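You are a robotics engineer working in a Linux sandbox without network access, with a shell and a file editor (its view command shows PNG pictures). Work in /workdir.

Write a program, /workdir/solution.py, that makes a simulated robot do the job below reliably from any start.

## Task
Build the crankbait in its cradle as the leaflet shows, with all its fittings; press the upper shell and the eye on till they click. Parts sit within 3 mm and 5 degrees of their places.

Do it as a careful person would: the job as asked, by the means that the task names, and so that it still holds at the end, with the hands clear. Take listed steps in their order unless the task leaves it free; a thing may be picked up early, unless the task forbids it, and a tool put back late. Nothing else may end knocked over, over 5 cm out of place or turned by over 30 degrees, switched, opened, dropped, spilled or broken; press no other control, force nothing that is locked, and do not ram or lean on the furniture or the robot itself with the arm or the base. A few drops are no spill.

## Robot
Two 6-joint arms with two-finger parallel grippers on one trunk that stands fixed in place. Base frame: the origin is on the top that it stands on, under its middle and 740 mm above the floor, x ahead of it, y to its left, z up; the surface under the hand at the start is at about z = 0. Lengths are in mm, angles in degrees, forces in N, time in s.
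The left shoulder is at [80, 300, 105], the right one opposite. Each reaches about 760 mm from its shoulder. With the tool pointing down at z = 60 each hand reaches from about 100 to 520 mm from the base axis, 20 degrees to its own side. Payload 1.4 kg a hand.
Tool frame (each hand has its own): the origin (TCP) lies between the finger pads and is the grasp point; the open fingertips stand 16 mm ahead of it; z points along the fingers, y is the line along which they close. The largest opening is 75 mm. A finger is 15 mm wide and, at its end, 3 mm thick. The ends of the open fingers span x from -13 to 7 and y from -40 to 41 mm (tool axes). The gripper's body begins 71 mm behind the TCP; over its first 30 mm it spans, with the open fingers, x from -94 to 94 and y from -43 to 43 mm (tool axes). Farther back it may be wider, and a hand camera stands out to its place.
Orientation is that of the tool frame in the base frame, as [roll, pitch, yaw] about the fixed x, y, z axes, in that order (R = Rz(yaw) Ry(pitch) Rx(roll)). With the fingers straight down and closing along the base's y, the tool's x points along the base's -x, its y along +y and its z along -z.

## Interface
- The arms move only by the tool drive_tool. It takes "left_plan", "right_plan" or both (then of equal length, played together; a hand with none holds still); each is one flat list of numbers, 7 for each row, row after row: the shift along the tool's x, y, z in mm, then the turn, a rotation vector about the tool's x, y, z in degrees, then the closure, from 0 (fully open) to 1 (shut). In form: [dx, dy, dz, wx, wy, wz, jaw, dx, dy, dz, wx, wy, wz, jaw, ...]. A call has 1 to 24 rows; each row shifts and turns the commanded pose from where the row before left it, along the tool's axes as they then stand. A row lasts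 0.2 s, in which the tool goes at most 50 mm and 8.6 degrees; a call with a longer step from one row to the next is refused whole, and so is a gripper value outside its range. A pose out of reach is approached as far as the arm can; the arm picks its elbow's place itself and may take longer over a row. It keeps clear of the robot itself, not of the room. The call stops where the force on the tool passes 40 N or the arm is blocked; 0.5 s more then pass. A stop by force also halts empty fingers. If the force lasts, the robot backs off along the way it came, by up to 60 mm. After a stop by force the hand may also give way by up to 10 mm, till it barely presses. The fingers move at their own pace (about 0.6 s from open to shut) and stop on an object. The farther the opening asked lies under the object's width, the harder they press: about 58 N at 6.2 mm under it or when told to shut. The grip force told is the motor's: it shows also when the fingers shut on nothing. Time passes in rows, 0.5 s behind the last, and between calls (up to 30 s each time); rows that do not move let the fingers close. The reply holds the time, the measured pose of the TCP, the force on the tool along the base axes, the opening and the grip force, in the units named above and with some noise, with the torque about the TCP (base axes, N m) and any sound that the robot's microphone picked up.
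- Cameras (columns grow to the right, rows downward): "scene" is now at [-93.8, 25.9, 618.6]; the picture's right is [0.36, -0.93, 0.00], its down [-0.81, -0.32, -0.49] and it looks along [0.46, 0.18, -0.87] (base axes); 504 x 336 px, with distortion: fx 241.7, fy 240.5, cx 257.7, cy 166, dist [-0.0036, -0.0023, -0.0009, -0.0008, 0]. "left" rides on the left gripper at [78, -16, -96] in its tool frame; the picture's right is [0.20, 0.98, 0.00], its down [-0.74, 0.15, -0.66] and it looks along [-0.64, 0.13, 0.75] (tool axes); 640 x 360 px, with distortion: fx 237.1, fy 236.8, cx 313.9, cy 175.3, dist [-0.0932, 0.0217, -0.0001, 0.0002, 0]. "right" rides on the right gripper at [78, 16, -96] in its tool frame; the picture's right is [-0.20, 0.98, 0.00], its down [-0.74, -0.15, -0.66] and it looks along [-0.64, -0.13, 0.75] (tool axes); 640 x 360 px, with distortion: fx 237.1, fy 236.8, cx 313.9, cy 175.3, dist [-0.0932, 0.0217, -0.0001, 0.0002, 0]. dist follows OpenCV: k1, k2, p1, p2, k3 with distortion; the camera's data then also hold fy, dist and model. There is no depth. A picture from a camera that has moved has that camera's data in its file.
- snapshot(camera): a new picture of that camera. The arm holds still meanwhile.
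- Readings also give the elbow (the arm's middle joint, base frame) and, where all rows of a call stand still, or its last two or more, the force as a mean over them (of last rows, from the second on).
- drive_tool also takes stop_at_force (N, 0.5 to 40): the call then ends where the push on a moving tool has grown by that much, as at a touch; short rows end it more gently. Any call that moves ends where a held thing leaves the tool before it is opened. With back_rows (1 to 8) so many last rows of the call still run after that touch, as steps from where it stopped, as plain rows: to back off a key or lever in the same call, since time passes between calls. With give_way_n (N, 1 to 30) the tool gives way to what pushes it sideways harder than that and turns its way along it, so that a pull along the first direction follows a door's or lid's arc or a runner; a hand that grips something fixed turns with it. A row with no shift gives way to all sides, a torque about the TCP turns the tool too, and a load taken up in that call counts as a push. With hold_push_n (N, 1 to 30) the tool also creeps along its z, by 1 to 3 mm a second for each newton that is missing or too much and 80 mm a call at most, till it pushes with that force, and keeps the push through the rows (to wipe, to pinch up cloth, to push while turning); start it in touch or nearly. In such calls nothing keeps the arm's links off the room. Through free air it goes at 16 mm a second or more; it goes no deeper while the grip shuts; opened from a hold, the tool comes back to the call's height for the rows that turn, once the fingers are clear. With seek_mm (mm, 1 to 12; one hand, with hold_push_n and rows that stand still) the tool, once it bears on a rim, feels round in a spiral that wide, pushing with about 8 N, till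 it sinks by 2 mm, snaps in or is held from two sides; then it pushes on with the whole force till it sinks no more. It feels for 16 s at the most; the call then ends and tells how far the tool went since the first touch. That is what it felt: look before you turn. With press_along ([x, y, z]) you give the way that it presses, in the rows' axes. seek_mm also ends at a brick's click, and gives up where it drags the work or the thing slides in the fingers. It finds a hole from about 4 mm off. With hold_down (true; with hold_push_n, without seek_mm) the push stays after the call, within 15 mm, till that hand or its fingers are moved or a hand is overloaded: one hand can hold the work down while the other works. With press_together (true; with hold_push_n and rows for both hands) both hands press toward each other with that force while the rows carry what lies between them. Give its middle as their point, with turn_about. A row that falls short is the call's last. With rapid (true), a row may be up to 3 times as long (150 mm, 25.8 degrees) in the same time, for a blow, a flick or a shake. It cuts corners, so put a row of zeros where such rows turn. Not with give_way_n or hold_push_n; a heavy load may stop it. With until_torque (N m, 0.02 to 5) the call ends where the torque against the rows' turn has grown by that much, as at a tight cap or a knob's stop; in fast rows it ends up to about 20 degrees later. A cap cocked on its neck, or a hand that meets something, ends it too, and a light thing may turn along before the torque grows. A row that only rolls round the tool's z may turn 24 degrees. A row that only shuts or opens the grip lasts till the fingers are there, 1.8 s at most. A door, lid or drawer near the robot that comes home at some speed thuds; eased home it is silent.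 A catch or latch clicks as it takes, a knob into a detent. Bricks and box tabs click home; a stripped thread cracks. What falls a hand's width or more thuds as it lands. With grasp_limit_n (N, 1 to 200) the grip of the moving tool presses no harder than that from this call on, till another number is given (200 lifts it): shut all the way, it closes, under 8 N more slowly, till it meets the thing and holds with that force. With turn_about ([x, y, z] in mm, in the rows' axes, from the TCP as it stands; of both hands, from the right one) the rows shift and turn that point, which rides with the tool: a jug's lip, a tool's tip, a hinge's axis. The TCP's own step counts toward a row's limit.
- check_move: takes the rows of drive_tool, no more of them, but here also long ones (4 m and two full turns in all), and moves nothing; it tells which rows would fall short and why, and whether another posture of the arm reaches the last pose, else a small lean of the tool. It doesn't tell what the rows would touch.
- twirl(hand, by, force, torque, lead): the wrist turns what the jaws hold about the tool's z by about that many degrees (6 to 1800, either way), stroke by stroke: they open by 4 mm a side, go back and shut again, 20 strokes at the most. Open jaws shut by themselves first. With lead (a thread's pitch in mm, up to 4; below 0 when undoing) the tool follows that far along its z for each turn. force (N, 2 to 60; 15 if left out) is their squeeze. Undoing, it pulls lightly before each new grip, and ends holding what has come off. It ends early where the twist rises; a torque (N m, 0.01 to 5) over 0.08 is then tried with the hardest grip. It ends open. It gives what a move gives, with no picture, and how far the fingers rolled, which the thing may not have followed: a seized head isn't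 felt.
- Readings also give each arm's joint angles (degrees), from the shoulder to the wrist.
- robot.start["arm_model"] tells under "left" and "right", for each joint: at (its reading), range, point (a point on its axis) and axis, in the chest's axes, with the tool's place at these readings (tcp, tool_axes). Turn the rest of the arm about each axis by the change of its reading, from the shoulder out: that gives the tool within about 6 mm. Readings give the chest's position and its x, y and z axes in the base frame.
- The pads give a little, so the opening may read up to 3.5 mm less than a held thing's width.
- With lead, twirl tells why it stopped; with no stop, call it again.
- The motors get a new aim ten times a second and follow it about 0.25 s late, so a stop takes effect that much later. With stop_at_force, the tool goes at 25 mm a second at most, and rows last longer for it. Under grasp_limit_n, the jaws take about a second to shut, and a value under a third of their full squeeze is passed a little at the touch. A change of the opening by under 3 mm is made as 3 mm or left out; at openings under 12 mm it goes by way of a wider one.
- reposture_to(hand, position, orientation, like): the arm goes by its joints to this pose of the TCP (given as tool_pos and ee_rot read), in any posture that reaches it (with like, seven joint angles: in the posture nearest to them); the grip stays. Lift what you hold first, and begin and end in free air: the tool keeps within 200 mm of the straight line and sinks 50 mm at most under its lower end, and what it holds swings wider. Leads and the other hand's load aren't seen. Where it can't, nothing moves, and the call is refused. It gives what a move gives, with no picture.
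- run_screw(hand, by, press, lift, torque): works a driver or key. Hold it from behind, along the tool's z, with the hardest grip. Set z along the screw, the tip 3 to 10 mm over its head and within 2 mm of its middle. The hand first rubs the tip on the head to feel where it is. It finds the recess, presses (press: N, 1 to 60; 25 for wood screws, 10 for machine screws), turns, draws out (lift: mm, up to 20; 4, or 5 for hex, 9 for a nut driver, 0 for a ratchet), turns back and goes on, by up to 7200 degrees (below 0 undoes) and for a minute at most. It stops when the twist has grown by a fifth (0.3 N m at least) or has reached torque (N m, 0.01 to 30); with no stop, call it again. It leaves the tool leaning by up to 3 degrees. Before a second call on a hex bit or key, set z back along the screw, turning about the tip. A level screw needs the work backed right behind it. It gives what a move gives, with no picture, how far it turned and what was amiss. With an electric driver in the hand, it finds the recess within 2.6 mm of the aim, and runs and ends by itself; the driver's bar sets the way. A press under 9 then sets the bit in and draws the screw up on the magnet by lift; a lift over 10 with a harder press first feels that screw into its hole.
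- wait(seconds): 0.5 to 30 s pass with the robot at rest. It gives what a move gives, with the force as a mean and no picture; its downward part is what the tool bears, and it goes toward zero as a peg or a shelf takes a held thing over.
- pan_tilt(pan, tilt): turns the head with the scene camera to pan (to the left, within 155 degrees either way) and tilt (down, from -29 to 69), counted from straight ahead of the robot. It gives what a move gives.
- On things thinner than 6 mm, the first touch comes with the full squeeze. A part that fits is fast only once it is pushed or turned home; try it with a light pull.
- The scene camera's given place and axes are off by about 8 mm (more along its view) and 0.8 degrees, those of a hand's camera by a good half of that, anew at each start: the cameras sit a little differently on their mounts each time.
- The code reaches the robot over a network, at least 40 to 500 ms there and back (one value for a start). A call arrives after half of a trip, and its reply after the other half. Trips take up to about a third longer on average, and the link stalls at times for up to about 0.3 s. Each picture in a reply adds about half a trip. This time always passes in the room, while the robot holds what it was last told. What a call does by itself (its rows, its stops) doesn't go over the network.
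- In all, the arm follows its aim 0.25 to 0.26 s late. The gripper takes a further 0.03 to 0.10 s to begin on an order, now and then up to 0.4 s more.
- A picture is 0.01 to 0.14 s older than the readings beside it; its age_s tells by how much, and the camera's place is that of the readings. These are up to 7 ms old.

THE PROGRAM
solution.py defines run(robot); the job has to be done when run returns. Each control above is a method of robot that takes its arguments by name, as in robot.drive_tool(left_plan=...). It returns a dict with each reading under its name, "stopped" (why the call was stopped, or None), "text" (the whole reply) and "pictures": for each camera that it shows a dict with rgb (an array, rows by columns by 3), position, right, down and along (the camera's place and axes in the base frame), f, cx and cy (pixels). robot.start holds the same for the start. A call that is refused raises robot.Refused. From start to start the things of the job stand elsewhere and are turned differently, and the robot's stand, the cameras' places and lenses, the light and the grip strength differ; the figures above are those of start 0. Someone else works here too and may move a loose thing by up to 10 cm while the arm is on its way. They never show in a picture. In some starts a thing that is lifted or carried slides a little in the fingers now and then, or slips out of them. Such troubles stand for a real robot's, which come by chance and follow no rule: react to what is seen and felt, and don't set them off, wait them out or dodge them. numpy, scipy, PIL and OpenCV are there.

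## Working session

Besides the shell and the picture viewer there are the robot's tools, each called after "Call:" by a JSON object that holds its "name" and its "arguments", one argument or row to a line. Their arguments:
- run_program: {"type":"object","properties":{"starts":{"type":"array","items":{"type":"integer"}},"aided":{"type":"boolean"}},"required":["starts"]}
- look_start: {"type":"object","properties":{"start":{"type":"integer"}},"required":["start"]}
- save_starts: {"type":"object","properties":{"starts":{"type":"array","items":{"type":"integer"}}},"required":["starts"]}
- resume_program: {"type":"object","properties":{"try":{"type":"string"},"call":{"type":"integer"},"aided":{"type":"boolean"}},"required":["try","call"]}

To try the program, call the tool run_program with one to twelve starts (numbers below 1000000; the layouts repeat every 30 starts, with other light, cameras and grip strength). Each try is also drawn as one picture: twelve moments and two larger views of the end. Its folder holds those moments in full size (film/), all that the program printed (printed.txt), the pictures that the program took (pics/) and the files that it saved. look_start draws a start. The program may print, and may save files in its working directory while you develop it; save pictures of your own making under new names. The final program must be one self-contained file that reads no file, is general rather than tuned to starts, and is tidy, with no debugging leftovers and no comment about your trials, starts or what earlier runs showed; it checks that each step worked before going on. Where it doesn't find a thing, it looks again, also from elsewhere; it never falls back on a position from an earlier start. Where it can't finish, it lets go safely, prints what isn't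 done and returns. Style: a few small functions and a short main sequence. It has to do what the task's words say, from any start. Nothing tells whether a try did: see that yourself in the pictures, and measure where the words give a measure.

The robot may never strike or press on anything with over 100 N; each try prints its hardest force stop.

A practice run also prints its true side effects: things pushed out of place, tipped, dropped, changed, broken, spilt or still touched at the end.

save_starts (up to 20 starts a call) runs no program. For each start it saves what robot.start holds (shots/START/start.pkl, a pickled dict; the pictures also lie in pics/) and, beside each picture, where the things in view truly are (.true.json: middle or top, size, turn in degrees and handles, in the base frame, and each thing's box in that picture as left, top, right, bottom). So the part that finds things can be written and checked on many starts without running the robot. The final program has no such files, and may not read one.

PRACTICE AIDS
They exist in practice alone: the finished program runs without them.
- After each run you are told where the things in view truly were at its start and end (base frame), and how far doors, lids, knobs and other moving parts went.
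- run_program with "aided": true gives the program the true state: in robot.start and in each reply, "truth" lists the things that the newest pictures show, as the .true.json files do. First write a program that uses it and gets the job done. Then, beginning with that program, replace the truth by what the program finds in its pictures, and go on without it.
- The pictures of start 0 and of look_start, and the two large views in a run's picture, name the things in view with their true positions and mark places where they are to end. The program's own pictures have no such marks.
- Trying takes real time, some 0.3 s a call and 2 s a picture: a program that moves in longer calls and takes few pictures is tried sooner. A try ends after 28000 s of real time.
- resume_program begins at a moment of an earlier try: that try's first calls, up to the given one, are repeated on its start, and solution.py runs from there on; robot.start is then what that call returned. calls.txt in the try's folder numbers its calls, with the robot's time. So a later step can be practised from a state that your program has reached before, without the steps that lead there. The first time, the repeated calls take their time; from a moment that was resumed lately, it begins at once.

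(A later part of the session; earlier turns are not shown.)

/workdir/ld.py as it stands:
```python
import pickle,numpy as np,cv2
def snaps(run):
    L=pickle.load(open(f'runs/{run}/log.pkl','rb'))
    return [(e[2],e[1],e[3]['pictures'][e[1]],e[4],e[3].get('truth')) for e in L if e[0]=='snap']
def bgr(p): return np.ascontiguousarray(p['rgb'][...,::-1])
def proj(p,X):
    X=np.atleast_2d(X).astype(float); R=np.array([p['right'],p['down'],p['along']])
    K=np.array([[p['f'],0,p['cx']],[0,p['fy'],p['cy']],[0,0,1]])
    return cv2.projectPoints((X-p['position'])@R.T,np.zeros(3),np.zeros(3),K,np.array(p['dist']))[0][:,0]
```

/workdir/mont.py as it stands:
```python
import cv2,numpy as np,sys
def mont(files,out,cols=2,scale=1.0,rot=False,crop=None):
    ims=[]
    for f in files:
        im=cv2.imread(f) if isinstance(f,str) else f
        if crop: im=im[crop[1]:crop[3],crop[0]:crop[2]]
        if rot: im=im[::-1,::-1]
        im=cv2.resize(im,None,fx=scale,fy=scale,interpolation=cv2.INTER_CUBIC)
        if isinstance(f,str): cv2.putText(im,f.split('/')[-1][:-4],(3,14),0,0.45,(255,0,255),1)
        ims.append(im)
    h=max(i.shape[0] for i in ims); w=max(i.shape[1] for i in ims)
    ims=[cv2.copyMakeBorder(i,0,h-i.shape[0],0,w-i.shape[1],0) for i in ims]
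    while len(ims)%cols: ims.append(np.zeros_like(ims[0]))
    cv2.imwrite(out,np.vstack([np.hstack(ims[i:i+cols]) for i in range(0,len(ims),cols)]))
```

```bash
cd /workdir && ls && wc -l src/* && cat mk.sh
```

```text
ba.py
base0.py
base1.py
cradle.pkl
dev.py
geo.py
k1.py
k2.py
k3.py
k4.py
k5.py
k6.py
kin.py
ld.py
lower.pkl
m1.py
m10.py
m2.py
m3.py
m4.py
m5.py
m6.py
m6b.py
m7.py
m8.py
m8b.py
m9.py
mk.sh
mont.py
obs.pkl
obs2.pkl
p1.py
pics
runs
shots
solution.py
src
start0
t1.py
tab.py
upper.pkl
v
x1.py
x2.py
x_common.py
   79 src/a_geo.py
   79 src/b_shape.py
  118 src/c_models.py
  155 src/d_fit.py
  183 src/e_arm.py
   73 src/f_parts.py
  687 total
#!/bin/bash
# mk.sh exp.py : experiment build; mk.sh : final build
if [ -n "$1" ]; then cat src/[a-y]_*.py x_common.py "$@" > solution.py; else cat src/[a-z]_*.py > solution.py; fi
python3 -c "import ast;ast.parse(open('solution.py').read())"
```

```bash
cd /workdir && cat src/a_geo.py src/b_shape.py src/c_models.py
```

```text
"""Builds the crankbait in its cradle, in the order of the leaflet.

Every thing is found by fitting its drawn shape to the edges in a hand camera's
picture. The arms are steered by those fits, since their own readings are off by
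more than the half millimetre of play that the fittings have.
Lengths are in mm, angles in degrees; poses are 4 x 4 matrices.
"""
import itertools

import cv2
import numpy as np
from scipy.linalg import block_diag
from scipy.ndimage import gaussian_filter1d
from scipy.spatial import ConvexHull
from scipy.spatial.transform import Rotation

norm = np.linalg.norm
UP = np.array([0., 0., 1.])


class Trouble(Exception):
    """A step did not work."""


# ---------------------------------------------------------------- poses

def step(v):
    """The pose made of a shift v[:3] and a rotation vector v[3:]."""
    T = np.eye(4)
    T[:3, :3] = cv2.Rodrigues(np.radians(np.array(v[3:], float)))[0]
    T[:3, 3] = v[:3]
    return T


def unstep(T):
    return np.r_[T[:3, 3], Rotation.from_matrix(T[:3, :3]).as_rotvec(degrees=True)]


def at(x=0., y=0., z=0., yaw=0.):
    return step([x, y, z, 0, 0, yaw])


def turn(x=0., y=0., z=0.):
    return step([0, 0, 0, x, y, z])


def frame(axes, origin):
    u, _, vt = np.linalg.svd(np.array(axes, float).T)
    T = at(*origin)
    T[:3, :3] = u @ vt
    return T


def inv(T):
    R = np.eye(4)
    R[:3, :3] = T[:3, :3].T
    R[:3, 3] = -T[:3, 3] @ T[:3, :3]
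    return R


def moved(T, points):
    return np.asarray(points, float) @ T[:3, :3].T + T[:3, 3]


def unit(v):
    return v / (norm(v, axis=-1, keepdims=True) + 1e-12)


def yaw_of(T):
    return np.degrees(np.arctan2(T[1, 0], T[0, 0]))


def tilt_of(T):
    return np.degrees(np.arccos(np.clip(T[2, 2], -1, 1)))


def wrap(angle):
    return (angle + 180) % 360 - 180


# ---------------------------------------------------------------- shapes

def level(outline, z):
    return np.c_[np.array(outline, float), np.full(len(outline), z)]


def closed(outline, z):
    return level([*outline, outline[0]], z)


def prism(outline, low, high):
    return np.vstack([level(outline, low), level(outline, high)])


def box(x0, x1, y0, y1):
    return [(x0, y0), (x1, y0), (x1, y1), (x0, y1)]


def circle(x, y, radius, n=16):
    a = np.arange(n) * 2 * np.pi / n
    return np.c_[x + radius * np.cos(a), y + radius * np.sin(a)]


def lathe(*rings):
    return np.vstack([level(circle(0, 0, radius, 24), z) for radius, z in rings])


def along(starts, ends, gap):
    """Points about a gap apart on the given segments, with their directions."""
    count = np.maximum(1, np.round(norm(ends - starts, axis=1) / gap)).astype(int)
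    k = np.repeat(np.arange(len(count)), count)
    part = (np.arange(len(k)) - (np.cumsum(count) - count)[k] + .5) / count[k]
    return starts[k] + part[:, None] * (ends - starts)[k], unit(ends - starts)[k]


class Shape:
    """Convex solids, and lines drawn on them.

    A tint is the change of colour across an edge, from the inside outward or
    from the left of a line to its right; all zero if it may be any. Supports
    are further solids that only the hands have to mind.
    """

    def __init__(self, solids, tint=None, lines=(), gap=1., supports=()):
        self.solids, self.supports = [np.array(s, float) for s in solids], list(supports)
        self.faces = [np.unique(ConvexHull(s).equations.round(6), axis=0) for s in self.solids]
        self.tint, self.gap = tint, gap
        self.marks = []
        for line, line_tint in lines:
            points, ways = along(line[:-1], line[1:], gap)
            self.marks.append((points, ways, np.tile(line_tint, (len(points), 1))))

    def hides(self, eye, points, margin=0., short=.6):
        """Which of the points have this shape between them and the eye."""
        rays = points - eye
        end = 1 - short / norm(rays, axis=1)
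        hidden = np.zeros(len(points), bool)
        for faces in self.faces:
            rate = rays @ faces[:, :3].T + 1e-9
            meet = (margin - faces[:, 3] - faces[:, :3] @ eye) / rate
            enter = np.where(rate < 0, meet, 0).max(1)
            hidden |= enter < np.minimum(np.where(rate > 0, meet, np.inf).min(1), end)
        return hidden

    def edges(self, eye):
        """Points, directions and tints of the edges that show from the eye."""
        found = [(p[k], w[k], t[k]) for p, w, t in self.marks for k in [~self.hides(eye, p)]]
        for solid in self.solids if self.tint is not None else ():
            ahead = unit(solid.mean(0) - eye)
            side = unit(np.cross(ahead, [.31, .53, .79]))
            flat = (solid - eye) @ np.c_[side, np.cross(side, ahead)] / ((solid - eye) @ ahead)[:, None]
            rim = solid[cv2.convexHull(flat.astype(np.float32), returnPoints=False).ravel()]
            points, ways = along(rim, np.roll(rim, -1, 0), self.gap)
            outside = points + .3 * unit(np.cross(points - eye, ways))
            k = ~self.hides(eye, outside, short=-1000)
            found.append((points[k], ways[k], np.tile(self.tint, (k.sum(), 1))))
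        return [np.vstack(column) for column in zip(*found)]



# ---------------------------------------------------------------- the things

ANY, DARKER, LIGHTER = (0, 0, 0), (-1, -1, -1), (1, 1, 1)
FLANK = np.array([(-80, 3), (-77, 8), (-70, 14.5), (-58, 21), (-42, 25.5), (-25, 27), (-5, 26.5),
                  (17, 23.6), (38, 19.6), (58, 15.2), (80, 10)])
OUTLINE = np.vstack([FLANK * (1, -1), FLANK[::-1]])
POCKETS = [(-30, 2, 7.6), (-7, 2, 7.6), (15, 4, 6.1), (36, 3, 6.1)]
RECESSES = [(-19, -16.9), (24, -12.4)]
SLIT = at(-52.4, -9.3, 0, 225)
SOCKET = (-60.5, 4)
SLAB = prism(box(-90, 90, -100, 100), 0, 12)


def half_width(x):
    return np.interp(x, *FLANK.T)


def belly(x0, x1):
    return [(x, -half_width(x)) for x in (x0, *(x for x in FLANK[:, 0] if x0 < x < x1), x1)]


def lower_shell():
    """Origin in the middle of the flat face; x toward the tail, the belly at -y."""
    rim = [(-80, 3), *belly(-80, -63.5)], [*belly(-60.5, -21.5)]
    for (x, y), end in zip(RECESSES, (21.5, 80)):
        rim[1].extend((x + u, y + v) for u, v in [(-2.5, -3.5), (-8.5, -3.5), (-8.5, 3.5),
                                                  (8.5, 3.5), (8.5, -3.5), (2.5, -3.5)])
        rim[1].extend(belly(x + 2.5, end))
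    tail = [(80, 3.5), (71.5, 3.5), (71.5, 7), (64.5, 7)]
    rim[1].extend([*np.array(tail) * (1, -1), *tail[::-1], *FLANK[::-1]])
    slit = moved(SLIT, level([(11, -1.75), (0, -1.75), (0, 1.75), (11, 1.75)], 0))
    lines = [level(r, 0) for r in rim] + [slit] + [closed(circle(*p)[::-1], 0) for p in POCKETS]
    pegs = [prism(circle(x, y, 2.5, 8), 0, 5) for x, y in [(-48, 11), (54, 0)]]
    return Shape([prism(OUTLINE, -14, 0), *pegs], lines=[(line, (-.6, -.6, -1)) for line in lines], gap=1.5)


def upper_shell():
    """Origin in the middle of the flat face, which lies downward."""
    body = np.vstack([prism(OUTLINE, 0, 7.6), level(OUTLINE * (.996, .972), 11.5), level(OUTLINE * (.96, .885), 14)])
    lines = [(closed(circle(*SOCKET, 6.5, 24), 14), (-.5, 1, -.5))]
    for x in -28 + 18.1 * np.arange(6):
        y = .8 * half_width(x)
        lines += [(level([(x + 3, -6), (x + 1.9, 0), (x + 1.9 + .098 * y, y)], 14), (.3, 1, 0)),
                  (level([(x - 1 - .156 * y, y), (x - 1, 0), (x + 1.1, -6)], 14), (.3, 1, 0))]
    return Shape([body], ANY, lines, gap=2)


def cradle():
    """Origin on the table under the shell's middle."""
    pins = [prism(circle(x, y, 4, 12), 10, 18) for x, y in
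            [(-84.5, 0), (-40, 30.5), (-40, -30.5), (48, 22.2), (48, -22.2)]]
    lines = [(closed(box(-112, 135.5, -49, 49), 10), (-1, 0, -.6)), (closed(OUTLINE, 10), ANY)]
    return Shape([*pins, prism(box(80.7, 111, -5, 5), 10, 21)], LIGHTER, lines, 2.5,
                 [prism(box(-113, 137, -50, 50), 0, 10)])


def board():
    """The board of the fittings; origin on the table under its middle."""
    rings = [prism(circle(x, 70, radius, 24), 12.3, 16.4) for x, radius in [(-68, 12), (-22, 12), (24, 10.5), (68, 10.5)]]
    rails = prism(box(-67, -37, 0, 12), 12, 18)
    return Shape(rings, (1, .5, 0), [(closed(box(-89.5, 89.5, -99.5, 99.5), 11.7), (-1, 0, 0))], 2.5, [SLAB, rails])


def hanger():
    """Origin under the middle of the T head; the ring lies toward -y."""
    turns = np.radians(np.linspace(-19, -341, 18))
    ring = np.c_[6.1 * np.sin(turns), 6.1 * np.cos(turns) - 17.5]
    rim = [*ring, (2, -3), (8, -3), (8, 3), (-8, 3), (-8, -3), (-2, -3)]
    solids = [prism(p, 0, 2.5) for p in (box(-8, 8, -3, 3), box(-2, 2, -13, 0), ring)]
    lines = closed(rim, 2.5), closed(circle(0, -17.5, 3.5)[::-1], 2.5)
    return Shape(solids, lines=[(line, (-.3, -.5, -1)) for line in lines], gap=.7)


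def fin():
    """Origin under the front of the T head; the blade lies toward +x."""
    blades = [[(17, -side), (17, 8 * side), (45, 22 * side), (59, 22 * side), (49, 0)] for side in (1, -1)]
    return Shape([prism(p, 0, 3) for p in (box(0, 6, -6.5, 6.5), box(1, 18, -3, 3), *blades)], (-.28, 1, 0))


def lip():
    """Stands on edge; origin in the middle of the tab's end, the blade toward +x."""
    half = np.array([(15.3, 10.8), (21, 14), (40, 14), (46, 9.8), (48, 0)])
    plates = box(0, 17, -10.8, 10.8), [*half, *half * (1, -1)]
    return Shape([prism(p, -1.4, 1.4)[:, [0, 2, 1]] for p in plates], (-.42, 1, .5))


def eye():
    body = lathe((4.7, 0), (5.9, 2), (6, 4.5), (5.7, 7), (4.3, 8))
    return Shape([body], (-.2, -.5, 1), [(closed(circle(0, 0, 3.3), 8), (1, 1, 0))], gap=.7)


def slug(radius, tint):
    """A weight or rattle; origin in the middle of its foot."""
    return Shape([lathe((radius - 1, 0), (radius, 1), (radius, 19), (radius - 1, 20))], tint, gap=.8)


def fingers(opening):
    """The two fingers, in the tool frame."""
    cuts = [(16, 7, -4.5, 0, 0, 2.8), (-9, 6.4, -27, .8, 1.2, 7.7), (-30, 6.5, -47, 1.6, 2.4, 16.2)]
    solids = []
    for side in (1, -1):
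        rings = [[(x, side * (opening / 2 + y), z) for x, y in [(near, a), (near, thick), (far, b), (far, b + 2)]]
                 for z, near, far, a, b, thick in cuts]
        solids += [rings[0] + rings[1], rings[1] + rings[2]]
    return Shape(solids, ANY, gap=1.5)


def palm(opening):
    """What of the hand lies behind the fingers and may stand in a picture."""
    return Shape([[(x, side * (opening / 2 + y), z) for z, far, thick in [(-29, -47, 17), (-46, -70, 30), (-75, -70, 30)]
                   for x in (9, far) for y in (0, thick)] for side in (1, -1)] + [prism(box(-94, 9, -50, 50), -100, -44)])


LOWER, UPPER, CRADLE, BOARD = lower_shell(), upper_shell(), cradle(), board()
HANGER, FIN, LIP, EYE = hanger(), fin(), lip(), eye()
WEIGHT, RATTLE = slug(7, LIGHTER), slug(5.5, (-.5, 0, 1))
```

```bash
cd /workdir && cat src/d_fit.py src/e_arm.py
```

```text
# ---------------------------------------------------------------- fitting shapes to pictures

class Picture:
    """A picture, where its camera stood, and what stands in the way in it."""

    def __init__(self, data, camera=None):
        self.rgb = data['rgb'].astype(np.float32)
        self.light = (self.rgb / 255) ** 2.2
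        self.focal = np.array([data['f'], data.get('fy', data['f'])])
        self.centre = np.array([data['cx'], data['cy']])
        self.lens = np.array(data.get('dist', np.zeros(5)), float)
        self.size = np.array(self.rgb.shape[1::-1])
        told = frame([data['right'], data['down'], data['along']], data['position'])
        self.camera = told if camera is None else camera
        self.screens = []

    @property
    def eye(self):
        return self.camera[:3, 3]

    def pixels(self, points):
        p = moved(inv(self.camera), points)
        depth = np.maximum(p[..., 2], 1e-3)
        x, y = np.clip(p[..., 0] / depth, -3, 3), np.clip(p[..., 1] / depth, -3, 3)
        k1, k2, p1, p2, _ = self.lens
        r = x * x + y * y
        grow = 1 + k1 * r + k2 * r * r
        return np.stack([x * grow + 2 * p1 * x * y + p2 * (r + 2 * x * x),
                         y * grow + 2 * p2 * x * y + p1 * (r + 2 * y * y)], -1) * self.focal + self.centre

    def rays(self, pixels):
        K = np.diag([*self.focal, 1.])
        K[:2, 2] = self.centre
        flat = cv2.undistortPointsIter(np.array(pixels, float).reshape(-1, 1, 2), K, self.lens,
                                       None, None, (3, 30, 1e-6))[:, 0]
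        return unit(np.c_[flat, np.ones(len(flat))] @ self.camera[:3, :3].T)

    def on_level(self, pixels, z):
        rays = self.rays(pixels)
        return self.eye + rays * (z - self.eye[2]) / np.minimum(rays[:, 2:], -1e-3)

    def shows(self, points, but=None, border=4):
        """Which points are in the frame and behind none of the screens."""
        uv = self.pixels(points)
        seen = ((uv > border) & (uv < self.size - 1 - border)).all(1)
        for shape, T, margin in self.screens:
            if shape is not but:
                seen &= ~shape.hides(moved(inv(T), self.eye), moved(inv(T), points), margin)
        return seen

    def edges(self, shape, T):
        """A shape's visible edges: their points on it, pixels, normals and tints."""
        points, ways, tints = shape.edges(moved(inv(T), self.eye))
        k = self.shows(moved(T, points), but=shape)
        uv = self.pixels(moved(T, points[k]))
        way = unit(self.pixels(moved(T, points[k] + .1 * ways[k])) - uv)
        return points[k], uv, np.c_[-way[:, 1], way[:, 0]], tints[k]


def sample(image, uv, how=cv2.INTER_LINEAR):
    uv = uv.astype(np.float32)
    return cv2.remap(image, uv[..., 0], uv[..., 1], how, borderMode=cv2.BORDER_REPLICATE)


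def contrast(slope, tints):
    """The strength of colour slopes (edge, place, colour) of the kind that the tints ask."""
    wanted = np.einsum('ijk,ik->ij', slope, unit(tints))
    return np.where(tints.any(1)[:, None], wanted, norm(slope, axis=2))


def find_edges(picture, uv, normals, tints, reach):
    """How far along each normal the edge truly lies, and how much to trust that."""
    s = np.arange(-reach - 3, reach + 3.01, .25)
    line = uv[:, None] + s[:, None] * normals[:, None]
    aside = normals[:, None, ::-1] * [.6, -.6]
    light = sum(sample(picture.light, line + k * aside, cv2.INTER_CUBIC) for k in (-1, 0, 1)) / 3
    shade = np.maximum(light, 1e-6) ** (1 / 2.2) * 255
    strength = contrast(4 * gaussian_filter1d(shade, 2, axis=1, order=1), tints)
    peak = (strength >= np.roll(strength, 1, 1)) & (strength >= np.roll(strength, -1, 1)) & (abs(s) <= reach)
    rank = np.sqrt(np.maximum(strength, 0)) * np.exp(-.7 * (s / reach) ** 2) * peak
    k, rows = rank.argmax(1), np.arange(len(uv))
    slope = gaussian_filter1d(light, 2, axis=1, order=1)
    inside = shade[rows, np.maximum(k - 8, 0)] + 10
    kind = np.where(tints.any(1)[:, None], tints / inside ** 1.2, slope[rows, k])
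    slope = np.maximum(np.einsum('ijk,ik->ij', slope, kind), 0) + 1e-15
    offset = s[k]
    for _ in range(4):
        weight = slope * np.exp(-.5 * (s - offset[:, None]) ** 2)
        offset = weight @ s / weight.sum(1)
    trust = np.clip((strength[rows, k] - 2.5) / 8, 0, 1) * peak[rows, k] * (abs(offset - s[k]) < 1)
    glare = ((shade.min(2) > 250) & (abs(s - offset[:, None]) < 2)).any(1)
    return offset, trust * np.where(glare, .3, 1)


class Fit:
    """A pose, the share of the edges that bear it out, and how well it is known."""

    def __init__(self, T, score=0., count=0, cov=None):
        self.T, self.score, self.count, self.cov = T, score, count, cov


def spread(*sigmas):
    return np.diag(np.square(np.array(sigmas, float)))


def fit(views, T, cov, reaches=(4, 3, 2, 1.5), prior=None):
    """Moves a pose till its shape's edges lie on those in the views (picture, shape)."""
    prior = T if prior is None else prior
    firmness = np.linalg.inv(cov)
    for reach in reaches:
        J, miss, trust = [np.zeros((0, 6))], [[]], [[]]
        for picture, shape in views:
            points, uv, normals, tints = picture.edges(shape, T)
            if len(points):
                offset, weight = find_edges(picture, uv, normals, tints, reach)
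                J.append(np.stack([((picture.pixels(moved(T @ step(d), points)) - uv) * normals).sum(1)
                                   for d in .01 * np.eye(6)], 1) / .01)
                miss.append(offset)
                trust.append(weight)
        J, miss, trust = np.vstack(J), np.concatenate(miss), np.concatenate(trust)
        off, change = unstep(inv(prior) @ T), np.zeros(6)
        for width in np.geomspace(reach, max(.3, reach / 5), 5):
            weight = trust / (1 + ((miss - J @ change) / width) ** 2) ** 2 / .4 ** 2
            H = J.T @ (weight[:, None] * J) + firmness
            change = np.linalg.solve(H, J.T @ (weight * miss) - firmness @ off)
        T = T @ step(change)
    agree = np.minimum(1, 2 * trust) * np.exp(-((miss - J @ change) / .8) ** 4)
    return Fit(T, agree.sum() / max(len(agree), 15), len(agree), np.linalg.inv(H))


def slide(picture, shape, T, reach):
    """The best shift of a shape across the picture, up to a reach in pixels: (score, pose)."""
    points, uv, normals, tints = picture.edges(shape, T)
    if len(points) < 10:
        return 0., T
    k = np.linspace(0, len(points) - 1, min(len(points), 120)).astype(int)
    uv, normals, tints = uv[k], normals[k], tints[k]
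    stride = 1 if reach < 16 else 2
    s = np.arange(-reach, reach + 1, stride)
    shifts = np.stack(np.meshgrid(s, s), -1).reshape(-1, 2)
    soft = cv2.GaussianBlur(picture.rgb, (0, 0), .5 + .6 * stride)
    spots = uv[:, None] + shifts
    slope = (sample(soft, spots + normals[:, None]) - sample(soft, spots - normals[:, None])) / 2
    score = np.tanh(contrast(slope, tints) / 7).mean(0) - .05 * (shifts ** 2).sum(1) / reach ** 2
    a, b = picture.rays([uv.mean(0), uv.mean(0) + shifts[score.argmax()]])
    return score.max(), at(*picture.eye) @ turn(*np.degrees(np.cross(a, b))) @ at(*-picture.eye) @ T


def locate(picture, shape, guesses, cov, reach=12, keep=3):
    """The best fit of a shape near any of the guessed poses."""
    slid = sorted(((*slide(picture, shape, T, reach), T) for T in guesses), key=lambda s: -s[0])
    fits = [fit([(picture, shape)], T, cov, (6, 4, 3, 2, 1.5), guess) for _, T, guess in slid[:keep]]
    return max(fits, key=lambda f: f.score)



# ---------------------------------------------------------------- the arms

DOWN = turn(y=180)
JOINTS = [0, 1, 3, 4, 5, 6]
WIGGLE = np.outer([*np.linspace(2.1, .9, 10) * (-1) ** np.arange(10), 0], [.3, .7, -.55, .5, .55, .5])


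def hand(x, y, z, yaw=0., lean=0.):
    """A tool pose with the fingers down, leaning toward the heading yaw."""
    return at(x, y, z, yaw) @ turn(y=-lean) @ DOWN


class Errors:
    """A Kalman filter for the gap between the arms' readings and the truth.

    For each arm it holds the joints' zeros and sag, the base's and the tool's
    offset, and a drift that holds only near the last posture. For each landmark
    it holds x, y and yaw.
    """
    ARM = np.array([1, 1.5, 1.5, 2.5, 2, 1.5, 0, 1, 1.5, 3, 3, 0, 3, 3, 3, .5, .7, .05,
                    1, 1, 2, .5, .5, .5, .7, .7, .7, .2, .2, .2])

    def __init__(self):
        self.x, self.cov = np.zeros(0), np.zeros((0, 0))

    def add(self, values, sigmas):
        self.x, self.cov = np.r_[self.x, values], block_diag(self.cov, spread(*sigmas))
        return np.arange(len(self.x) - len(values), len(self.x))

    def fade(self, slots, kept, sigmas):
        scale = np.ones(len(self.x))
        scale[slots] = kept
        self.x, self.cov = self.x * scale, self.cov * np.outer(scale, scale)
        self.cov[slots, slots] += (1 - kept ** 2) * sigmas ** 2

    def learn(self, miss, noise):
        """Takes in that miss(x) should be zero, unless that is too unlikely."""
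        x = self.x
        for _ in range(2):
            now = miss(x)
            J = np.array([miss(x + d) - now for d in .01 * np.eye(len(x))]).T / .01
            surprise, firmness = now + J @ (self.x - x), np.linalg.inv(J @ self.cov @ J.T + noise)
            gain = self.cov @ J.T @ firmness
            x = self.x - gain @ surprise
        if surprise @ firmness @ surprise > 80:
            return False
        self.x, self.cov = x, self.cov - gain @ J @ self.cov
        return True


class Linkage:
    """An arm's joints. Angles and poses may come in stacks."""

    def __init__(self, model, chest):
        self.rest, self.range, axes, points = (np.array(model[k], float)[JOINTS] for k in ('at', 'range', 'axis', 'point'))
        self.axes, self.points = unit(axes), points + chest
        self.tool = frame(model['tool_axes'], np.add(model['tcp'], chest))
        self.twists = np.zeros((6, 4, 4))
        self.twists[:, :3, :3] = np.cross(np.eye(3), self.axes[:, None])
        self.twists[:, :3, 3] = np.cross(self.points, self.axes)

    def chain(self, q):
        """The tool's pose, and each joint's axis and place."""
        a = np.radians(q - self.rest)[..., None, None]
        links = np.eye(4) + np.sin(a) * self.twists + (1 - np.cos(a)) * (self.twists @ self.twists)
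        for j in range(1, 6):
            links[..., j, :, :] = links[..., j - 1, :, :] @ links[..., j, :, :]
        axes, points = ((links[..., :3, :3] @ v[..., None])[..., 0] for v in (self.axes, self.points))
        return links[..., 5, :, :] @ self.tool, axes, points + links[..., :3, 3]

    def pose(self, q, errors=None):
        """The tool's pose as it reads or, given the arm's errors, as it truly is."""
        T, axes, points = self.chain(q)
        if errors is None:
            return T
        lever = np.cross(axes, (T @ [-30, 0, -110, 1])[..., None, :3] - points)[..., 2] / 300
        bent = self.chain(q + errors[:6] + errors[6:12] * lever)[0]
        return step(errors[12:18]) @ bent @ step(errors[18:24] + errors[24:])

    def solve(self, T, errors=None, q=None):
        """The angles for a pose, and how many degrees they keep from their limits."""
        if q is None:
            q = np.zeros(T.shape[:-2] + (6,)) + (0, 45, 80, 50, 90, 0)
            out = T[..., :3, 3] - 150 * T[..., :3, 2] - self.points[0]
            q[..., 0] = np.degrees(np.arctan2(out[..., 1], out[..., 0]))
            q[..., 5] = wrap(q[..., 0] - np.degrees(np.arctan2(-T[..., 0, 1], T[..., 1, 1])))
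        for _ in range(14):
            now, (_, axes, points) = self.pose(q, errors), self.chain(q)
            twist = np.cross(now[..., :3, :3], T[..., :3, :3], axis=-2).sum(-1) / 2
            miss = np.concatenate([T[..., :3, 3] - now[..., :3, 3], 200 * twist], -1)
            if abs(miss).max() < .005:
                break
            J = np.concatenate([np.cross(axes, now[..., None, :3, 3] - points), 200 * axes], -1)
            change = np.degrees(np.linalg.solve(J @ J.swapaxes(-1, -2) + 30 * np.eye(6), J @ miss[..., None]))[..., 0]
            q = q + change * 25 / np.maximum(25, abs(change).max(-1, keepdims=True))
            q[..., 2] = np.maximum(q[..., 2], 16)
        room = np.minimum(q - self.range[:, 0], self.range[:, 1] - q).min(-1)
        return q, np.where(abs(miss).max(-1) < .3, np.minimum(room, (q[..., 2] - 20) / 2), -99)


class Arm:
    """One arm, steered in its joints: q is where they read, aim where they are told to go."""

    def __init__(self, robot, side, errors):
        self.robot, self.side, self.errors = robot, side, errors
        self.links = Linkage(robot.start['arm_model'][side], robot.start['chest position'])
        self.slots = errors.add(0 * Errors.ARM, Errors.ARM)
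        self.read(robot.start)
        self.aim, self.seen_at, self.trim, self.jaw, self.load = self.q, self.q, np.zeros(6), 0., None
        self.mount = inv(self.links.pose(self.q)) @ Picture(robot.start['pictures'][side]).camera
        self.told_mount = self.mount

    def read(self, reply):
        T = at(*reply[self.side + '_tool_pos'])
        T[:3, :3] = Rotation.from_euler('xyz', reply[self.side + '_ee_rot'], degrees=True).as_matrix()
        self.q = self.links.solve(T, q=np.array(reply[self.side + '_joint angles'], float)[JOINTS])[0]
        self.opening, self.push = reply[self.side + '_opening'], reply[self.side + '_contact_force'][2]
        self.clicked = 'click' in reply['text']

    def pose(self, q=None):
        return self.links.pose(self.q if q is None else q, self.errors.x[self.slots])

    def solve(self, T, q=None):
        return self.links.solve(T, self.errors.x[self.slots], q)

    def rows(self, path):
        """Rows that take the aim through these angles; steps that are too long are halved."""
        path = np.vstack([self.aim, *path])
        while True:
            poses = self.links.pose(path)
            rows = np.array([[*unstep(inv(a) @ b), self.jaw] for a, b in zip(poses, poses[1:])])
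            long = np.nonzero((norm(rows[:, :3], axis=1) > 45) | (norm(rows[:, 3:6], axis=1) > 8.3))[0]
            if not len(long):
                return rows
            path = np.insert(path, long + 1, (path[long] + path[long + 1]) / 2, axis=0)

    def play(self, path, **options):
        """Runs the joints through these angles; false if the arm was stopped."""
        path = np.clip(np.array(path) - self.trim, *(self.links.range + (.3, -.3)).T)
        rows = self.rows(path)
        for k in range(0, len(rows), 24):
            reply = self.robot.drive_tool(**{self.side + '_plan': rows[k:k + 24].ravel().tolist()}, **options)
            self.read(reply)
            if reply['stopped'] or 'out of reach' in reply['text']:
                self.aim = self.q
                return False
        self.aim = path[-1]
        return True

    def line(self, T, pace=12):
        """Angles along the straight way to a pose."""
        start = self.pose(self.aim + self.trim)
        way = unstep(inv(start) @ T)
        count = int(max(norm(way[:3]) / pace, norm(way[3:]) / 5)) + 1
        poses = np.array([start @ step(way * (k + 1) / count) for k in range(count)])
        path, room = self.solve(poses, np.tile(self.q, (count, 1)))
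        if room.min() < -1:
            raise Trouble(f'the {self.side} arm does not reach there')
        return path

    def move(self, T):
        return self.play(self.line(T))

    def settle(self, T, free=True):
        """Goes to a pose exactly: a dying wiggle of all joints gets past their friction."""
        path = self.line(T)
        done = self.play([*path[:-1], *(path[-1] + WIGGLE)])
        if done and free:
            self.trim = self.trim + .5 * np.clip(self.q - path[-1], -.5, .5)
        return done

    def set_jaws(self, opening, force=200):
        self.jaw = float(np.clip(1 - opening / 75, 0, 1))
        self.play([self.aim + self.trim], grasp_limit_n=force)

    def snapshot(self):
        picture = Picture(self.robot.snapshot(camera=self.side)['pictures'][self.side])
        picture.q = self.q = self.links.solve(picture.camera @ inv(self.told_mount), q=self.q)[0]
        self.errors.fade(self.slots[24:], .8 * np.exp(-norm(self.q - self.seen_at) / 25), Errors.ARM[24:])
        self.seen_at = self.q
        return picture
```

```bash
cd /workdir && cat src/f_parts.py dev.py x_common.py
```

```text
# ---------------------------------------------------------------- the parts and the ways to hold them

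PAD = np.array([(7, -30), (7, 16), (-4.5, 16), (-47, -30)])
LEANS = range(-35, 41, 5)


def pinch(x, y, z, low, yaw, lean):
    """The tool pose with the pads on a point and the fingertips no lower than low."""
    corners = moved(hand(0, 0, 0, 0, lean), np.insert(PAD, 1, 0, axis=1))
    lowest = corners[:, 2].argmin()
    height = corners[:, 2] - corners[lowest, 2]
    near = np.interp(z - low, height[lowest::-1], corners[lowest::-1, 0])
    far = np.interp(z - low, height[lowest:], corners[lowest:, 0])
    return at(x, y, low, yaw) @ hand(-min((near + far) / 2, near + 8), 0, -corners[lowest, 2], 0, lean)


class Grip:
    def __init__(self, T, width, cost=0.):
        self.T, self.width, self.cost = T, width, cost


def pinches(width, yaws, *holds):
    """Grips at every lean for each hold (x, y, z, low, cost)."""
    return [Grip(pinch(*hold, yaw, lean), width, cost) for *hold, cost in holds for yaw in yaws for lean in LEANS]


def shell_grips(z, *depths):
    return [grip for x in (-15, -30, 0, -45, 18)
            for grip in pinches(2 * half_width(x) + 1, (0, 180), *[(x, 0, z, low, cost + abs(x + 15) / 10)
                                                                   for low, cost in depths])[::2]]


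def slug_grips(width):
    """Grips by the top for putting in, and by the middle for standing up one that lies."""
    by_middle = [Grip(hand(0, 0, 10, 0, lean) @ at(-1.25, 0, -15), width, 1) for lean in range(-90, 91, 5) if abs(lean) > 25]
    return pinches(width, [0], (0, 0, 17, 12.5, 0)) + by_middle


class Thing:
    """Something on the table; T is its pose, once that is known."""

    def __init__(self, name, shape):
        self.name, self.shape, self.T, self.slots = name, shape, None, None


class Part(Thing):
    """A thing that goes to a seat on its host; it starts to engage at a depth over that seat."""

    def __init__(self, name, shape, host, seat, depth, grips, on_board=None):
        super().__init__(name, shape)
        self.host, self.seat, self.depth, self.grips, self.on_board = host, seat, depth, grips, on_board
        self.foot = min(solid[:, 2].min() for solid in shape.solids)
        self.round, self.placed = shape in (WEIGHT, RATTLE, EYE), False


def leaflet(cradle):
    """The parts in the order in which they go in."""
    lower = Part('lower shell', LOWER, cradle, at(z=24), 8, shell_grips(-3, (-8.5, 0), (-5, 3)))
    upper = Part('upper shell', UPPER, lower, at(), 5, shell_grips(6, (1.8, 0), (4.5, 3)))
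    slugs = [Part(f'{name} {k % 2 + 1}', shape, lower, at(x, y, -10), 10, slug_grips(2 * radius - 1.2))
             for k, ((x, y, radius), (name, shape)) in
             enumerate(zip(POCKETS, 2 * [('weight', WEIGHT)] + 2 * [('rattle', RATTLE)]))]
    by_ring = pinches(12.2, (90, -90), (0, -18.5, 1.5, -2.5, 0), (0, -18.5, 1.5, -.8, 1))
    hangers = [Part(f'hanger {k + 1}', HANGER, lower, at(x, y, -3), 3, by_ring, at(-66 + 50 * k, -52, 22.3))
               for k, (x, y) in enumerate(RECESSES)]
    by_blade = pinches(44, (0, 180), (52, 0, 1.5, -2.5, 0), (52, 0, 1.5, -.8, 1))
    return [lower, *slugs, *hangers,
            Part('lip', LIP, lower, SLIT @ at(.5), 11, pinches(2.8, (0, 180), (29, 0, 4, -4, 0)), at(-75, 6, 26)),
            Part('fin', FIN, lower, at(65, 0, -3), 3, by_blade, at(21, -60, 22)),
            upper,
            Part('eye', EYE, upper, at(*SOCKET, 10), 4, pinches(12, [0], (0, 0, 5.5, 2.8, 0)), at(45, 10, 18))]
import glob,pickle,sys,os
for _f in sorted(glob.glob('/workdir/src/[a-y]_*.py')): exec(compile(open(_f).read(),_f,'exec'))
from ld import snaps
from scipy.optimize import least_squares
from mont import mont
np.set_printoptions(precision=2,suppress=True,linewidth=160)
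def draw(pic,items,scale=2,crop=None,gamma=1,dots=True):
    im=(255*(pic.rgb/255)**gamma).astype(np.uint8)[...,::-1]
    im=cv2.resize(np.ascontiguousarray(im),None,fx=scale,fy=scale,interpolation=cv2.INTER_CUBIC)
    for k,(shape,T) in enumerate(items):
        _,uv,n,t=pic.edges(shape,T)
        if len(uv)==0: continue
        off,tr=find_edges(pic,uv,n,t,1.5)
        for u,o,w in zip(uv,off,tr):
            q=((u+.5)*scale-.5)
            cv2.circle(im,(int(q[0]*16),int(q[1]*16)),10,(255,80,0) if w>.3 and abs(o)<.6 else (255,0,255),-1,cv2.LINE_AA,4)
    if crop is not None:
        c,w,h=crop; im=cv2.getRectSubPix(im,(int(w*scale),int(h*scale)),(float(round(c[0]*scale)),float(round(c[1]*scale))))
    return np.ascontiguousarray(im[::-1,::-1])
def adjust(views,build,par,sig,Ts,covs,rounds=(3,2,1.5,1.5),mask=None):
    """views: list of lists of (pic,key); build(par,key)->Shape. Joint GN over poses and shape parameters."""
    par=np.array(par,float); par0=par.copy(); sig=np.array(sig,float); Ts=list(Ts); T0=list(Ts); n=len(par); free=np.nonzero(sig>0)[0]
    for reach in rounds:
        cache={}
        def sh(j,key):
            if (j,key) not in cache:
                q=par.copy()
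                if j>=0: q[j]+=.02
                cache[j,key]=build(q,key)
            return cache[j,key]
        rows=[];miss=[];tr=[]
        for i,V in enumerate(views):
            for pic,key in V:
                T=Ts[i]; pts,uv,nn,t=pic.edges(sh(-1,key),T)
                if mask is not None: k=mask(pic,pts,uv,nn); pts,uv,nn,t=pts[k],uv[k],nn[k],t[k]
                if not len(pts): continue
                o,w=find_edges(pic,uv,nn,t,reach); J=np.zeros((len(pts),len(free)+6*len(Ts)))
                for a,d in enumerate(.01*np.eye(6)): J[:,len(free)+6*i+a]=((pic.pixels(moved(T@step(d),pts))-uv)*nn).sum(1)/.01
                for a,j in enumerate(free):
                    p2=sh(j,key).edges(moved(inv(T),pic.eye))[0]; D=norm(pts[:,None]-p2[None],axis=2); k=D.argmin(1)
                    J[:,a]=np.where(D.min(1)<.07,((pic.pixels(moved(T,p2[k]))-uv)*nn).sum(1)/.02,0)
                rows.append(J);miss.append(o);tr.append(w)
        J=np.vstack(rows);miss=np.concatenate(miss);tr=np.concatenate(tr)
        from scipy.linalg import block_diag
        F=block_diag(np.diag(1/sig[free]**2),*[np.linalg.inv(c) for c in covs]); off=np.concatenate([(par-par0)[free]]+[unstep(inv(a)@b) for a,b in zip(T0,Ts)]); ch=np.zeros(len(off))
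        for width in np.geomspace(reach,max(.3,reach/5),5):
            w=tr/(1+((miss-J@ch)/width)**2)**2/.16; H=J.T@(w[:,None]*J)+F; ch=np.linalg.solve(H,J.T@(w*miss)-F@off)
        par[free]+=ch[:len(free)]; Ts=[T@step(ch[len(free)+6*i:][:6]) for i,T in enumerate(Ts)]
    print('median res %.3f n %d'%(np.median(abs(miss-J@ch)[tr>.3]),len(miss)),'sd',np.sqrt(np.diag(np.linalg.inv(H))[:len(free)]))
    return par,Ts
def toolpose(r,side):
    T=at(*r[side+'_tool_pos']); T[:3,:3]=Rotation.from_euler('xyz',r[side+'_ee_rot'],degrees=True).as_matrix(); return T
def placed(shape,T):
    s=Shape([moved(T,x) for x in shape.solids],shape.tint,gap=shape.gap); s.marks=[(moved(T,p),w@T[:3,:3].T,t) for p,w,t in shape.marks]; return s
def picture(s):
    pic=Picture(s[2]); T=toolpose(s[3],s[1]); o=s[3][s[1]+'_opening']; pic.screens=[(fingers(o),T,5),(palm(o),T,5)]; return pic
import json
def layout(s):
    T={}
    for cam in('scene','left','right'):
        got={}
        for t in json.load(open(f'/workdir/shots/{s}/pics/000_{cam}.true.json'))['things']: got.setdefault(t['name'],[]).append(t)
        for k,v in got.items():
            for t in v:
                if not any(norm(np.subtract(t['centre'],u['centre']))<3 for u in T.get(k,[])): T.setdefault(k,[]).append(t)
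    return T
def flatpose(t,z=0): return at(*t['centre'][:2],z,t['yaw'])
STARTS=[s for s in range(30) if s!=20]


import pickle
np.set_printoptions(precision=2,suppress=True,linewidth=160)
LOG=[]
def toolpose(r,side):
    T=at(*r[side+'_tool_pos']); T[:3,:3]=Rotation.from_euler('xyz',r[side+'_ee_rot'],degrees=True).as_matrix(); return T
class XArm:
    def __init__(s,robot,side):
        s.robot,s.side=robot,side; s.K=Linkage(robot.start['arm_model'][side],robot.start['chest position']); s.read(robot.start); s.cq=s.q.copy(); s.jaw=0.
    def read(s,r):
        s.r=r; s.T=toolpose(r,s.side); s.q=s.K.solve(s.T,np.array(r[s.side+'_joint angles'])[[0,1,3,4,5,6]])[0]
    def play(s,qs,tag='',**kw):
        P=s.K.pose(np.array([s.cq,*qs])); rows=[[*unstep(inv(a)@b),s.jaw] for a,b in zip(P,P[1:])]
        for k in range(0,len(rows),24): r=s.robot.drive_tool(**{s.side+'_plan':[float(x) for row in rows[k:k+24] for x in row]},**kw)
        s.cq=np.array(qs[-1]); s.read(r); LOG.append(('move',s.side,tag,s.cq,s.q,{k:v for k,v in r.items() if k!='truth'})); return r
    def path(s,q):
        n=1
        while True:
            qs=np.linspace(s.cq,q,n+1); P=s.K.pose(qs); D=np.array([unstep(inv(a)@b) for a,b in zip(P,P[1:])])
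            if norm(D[:,:3],axis=1).max()<40 and norm(D[:,3:],axis=1).max()<8: return list(qs[1:])
            n+=1
    def go(s,T,tag='',tail=()):
        q,m=s.K.solve(T)
        if m<2: return None
        return s.play(s.path(q)+[q+d for d in tail],tag)
    def snap(s,tag=''):
        r=s.robot.snapshot(camera=s.side); LOG.append(('snap',s.side,tag,r,{k:v for k,v in s.r.items() if k!='truth'})); return r
def dump(): pickle.dump(LOG,open('log.pkl','wb'))
```

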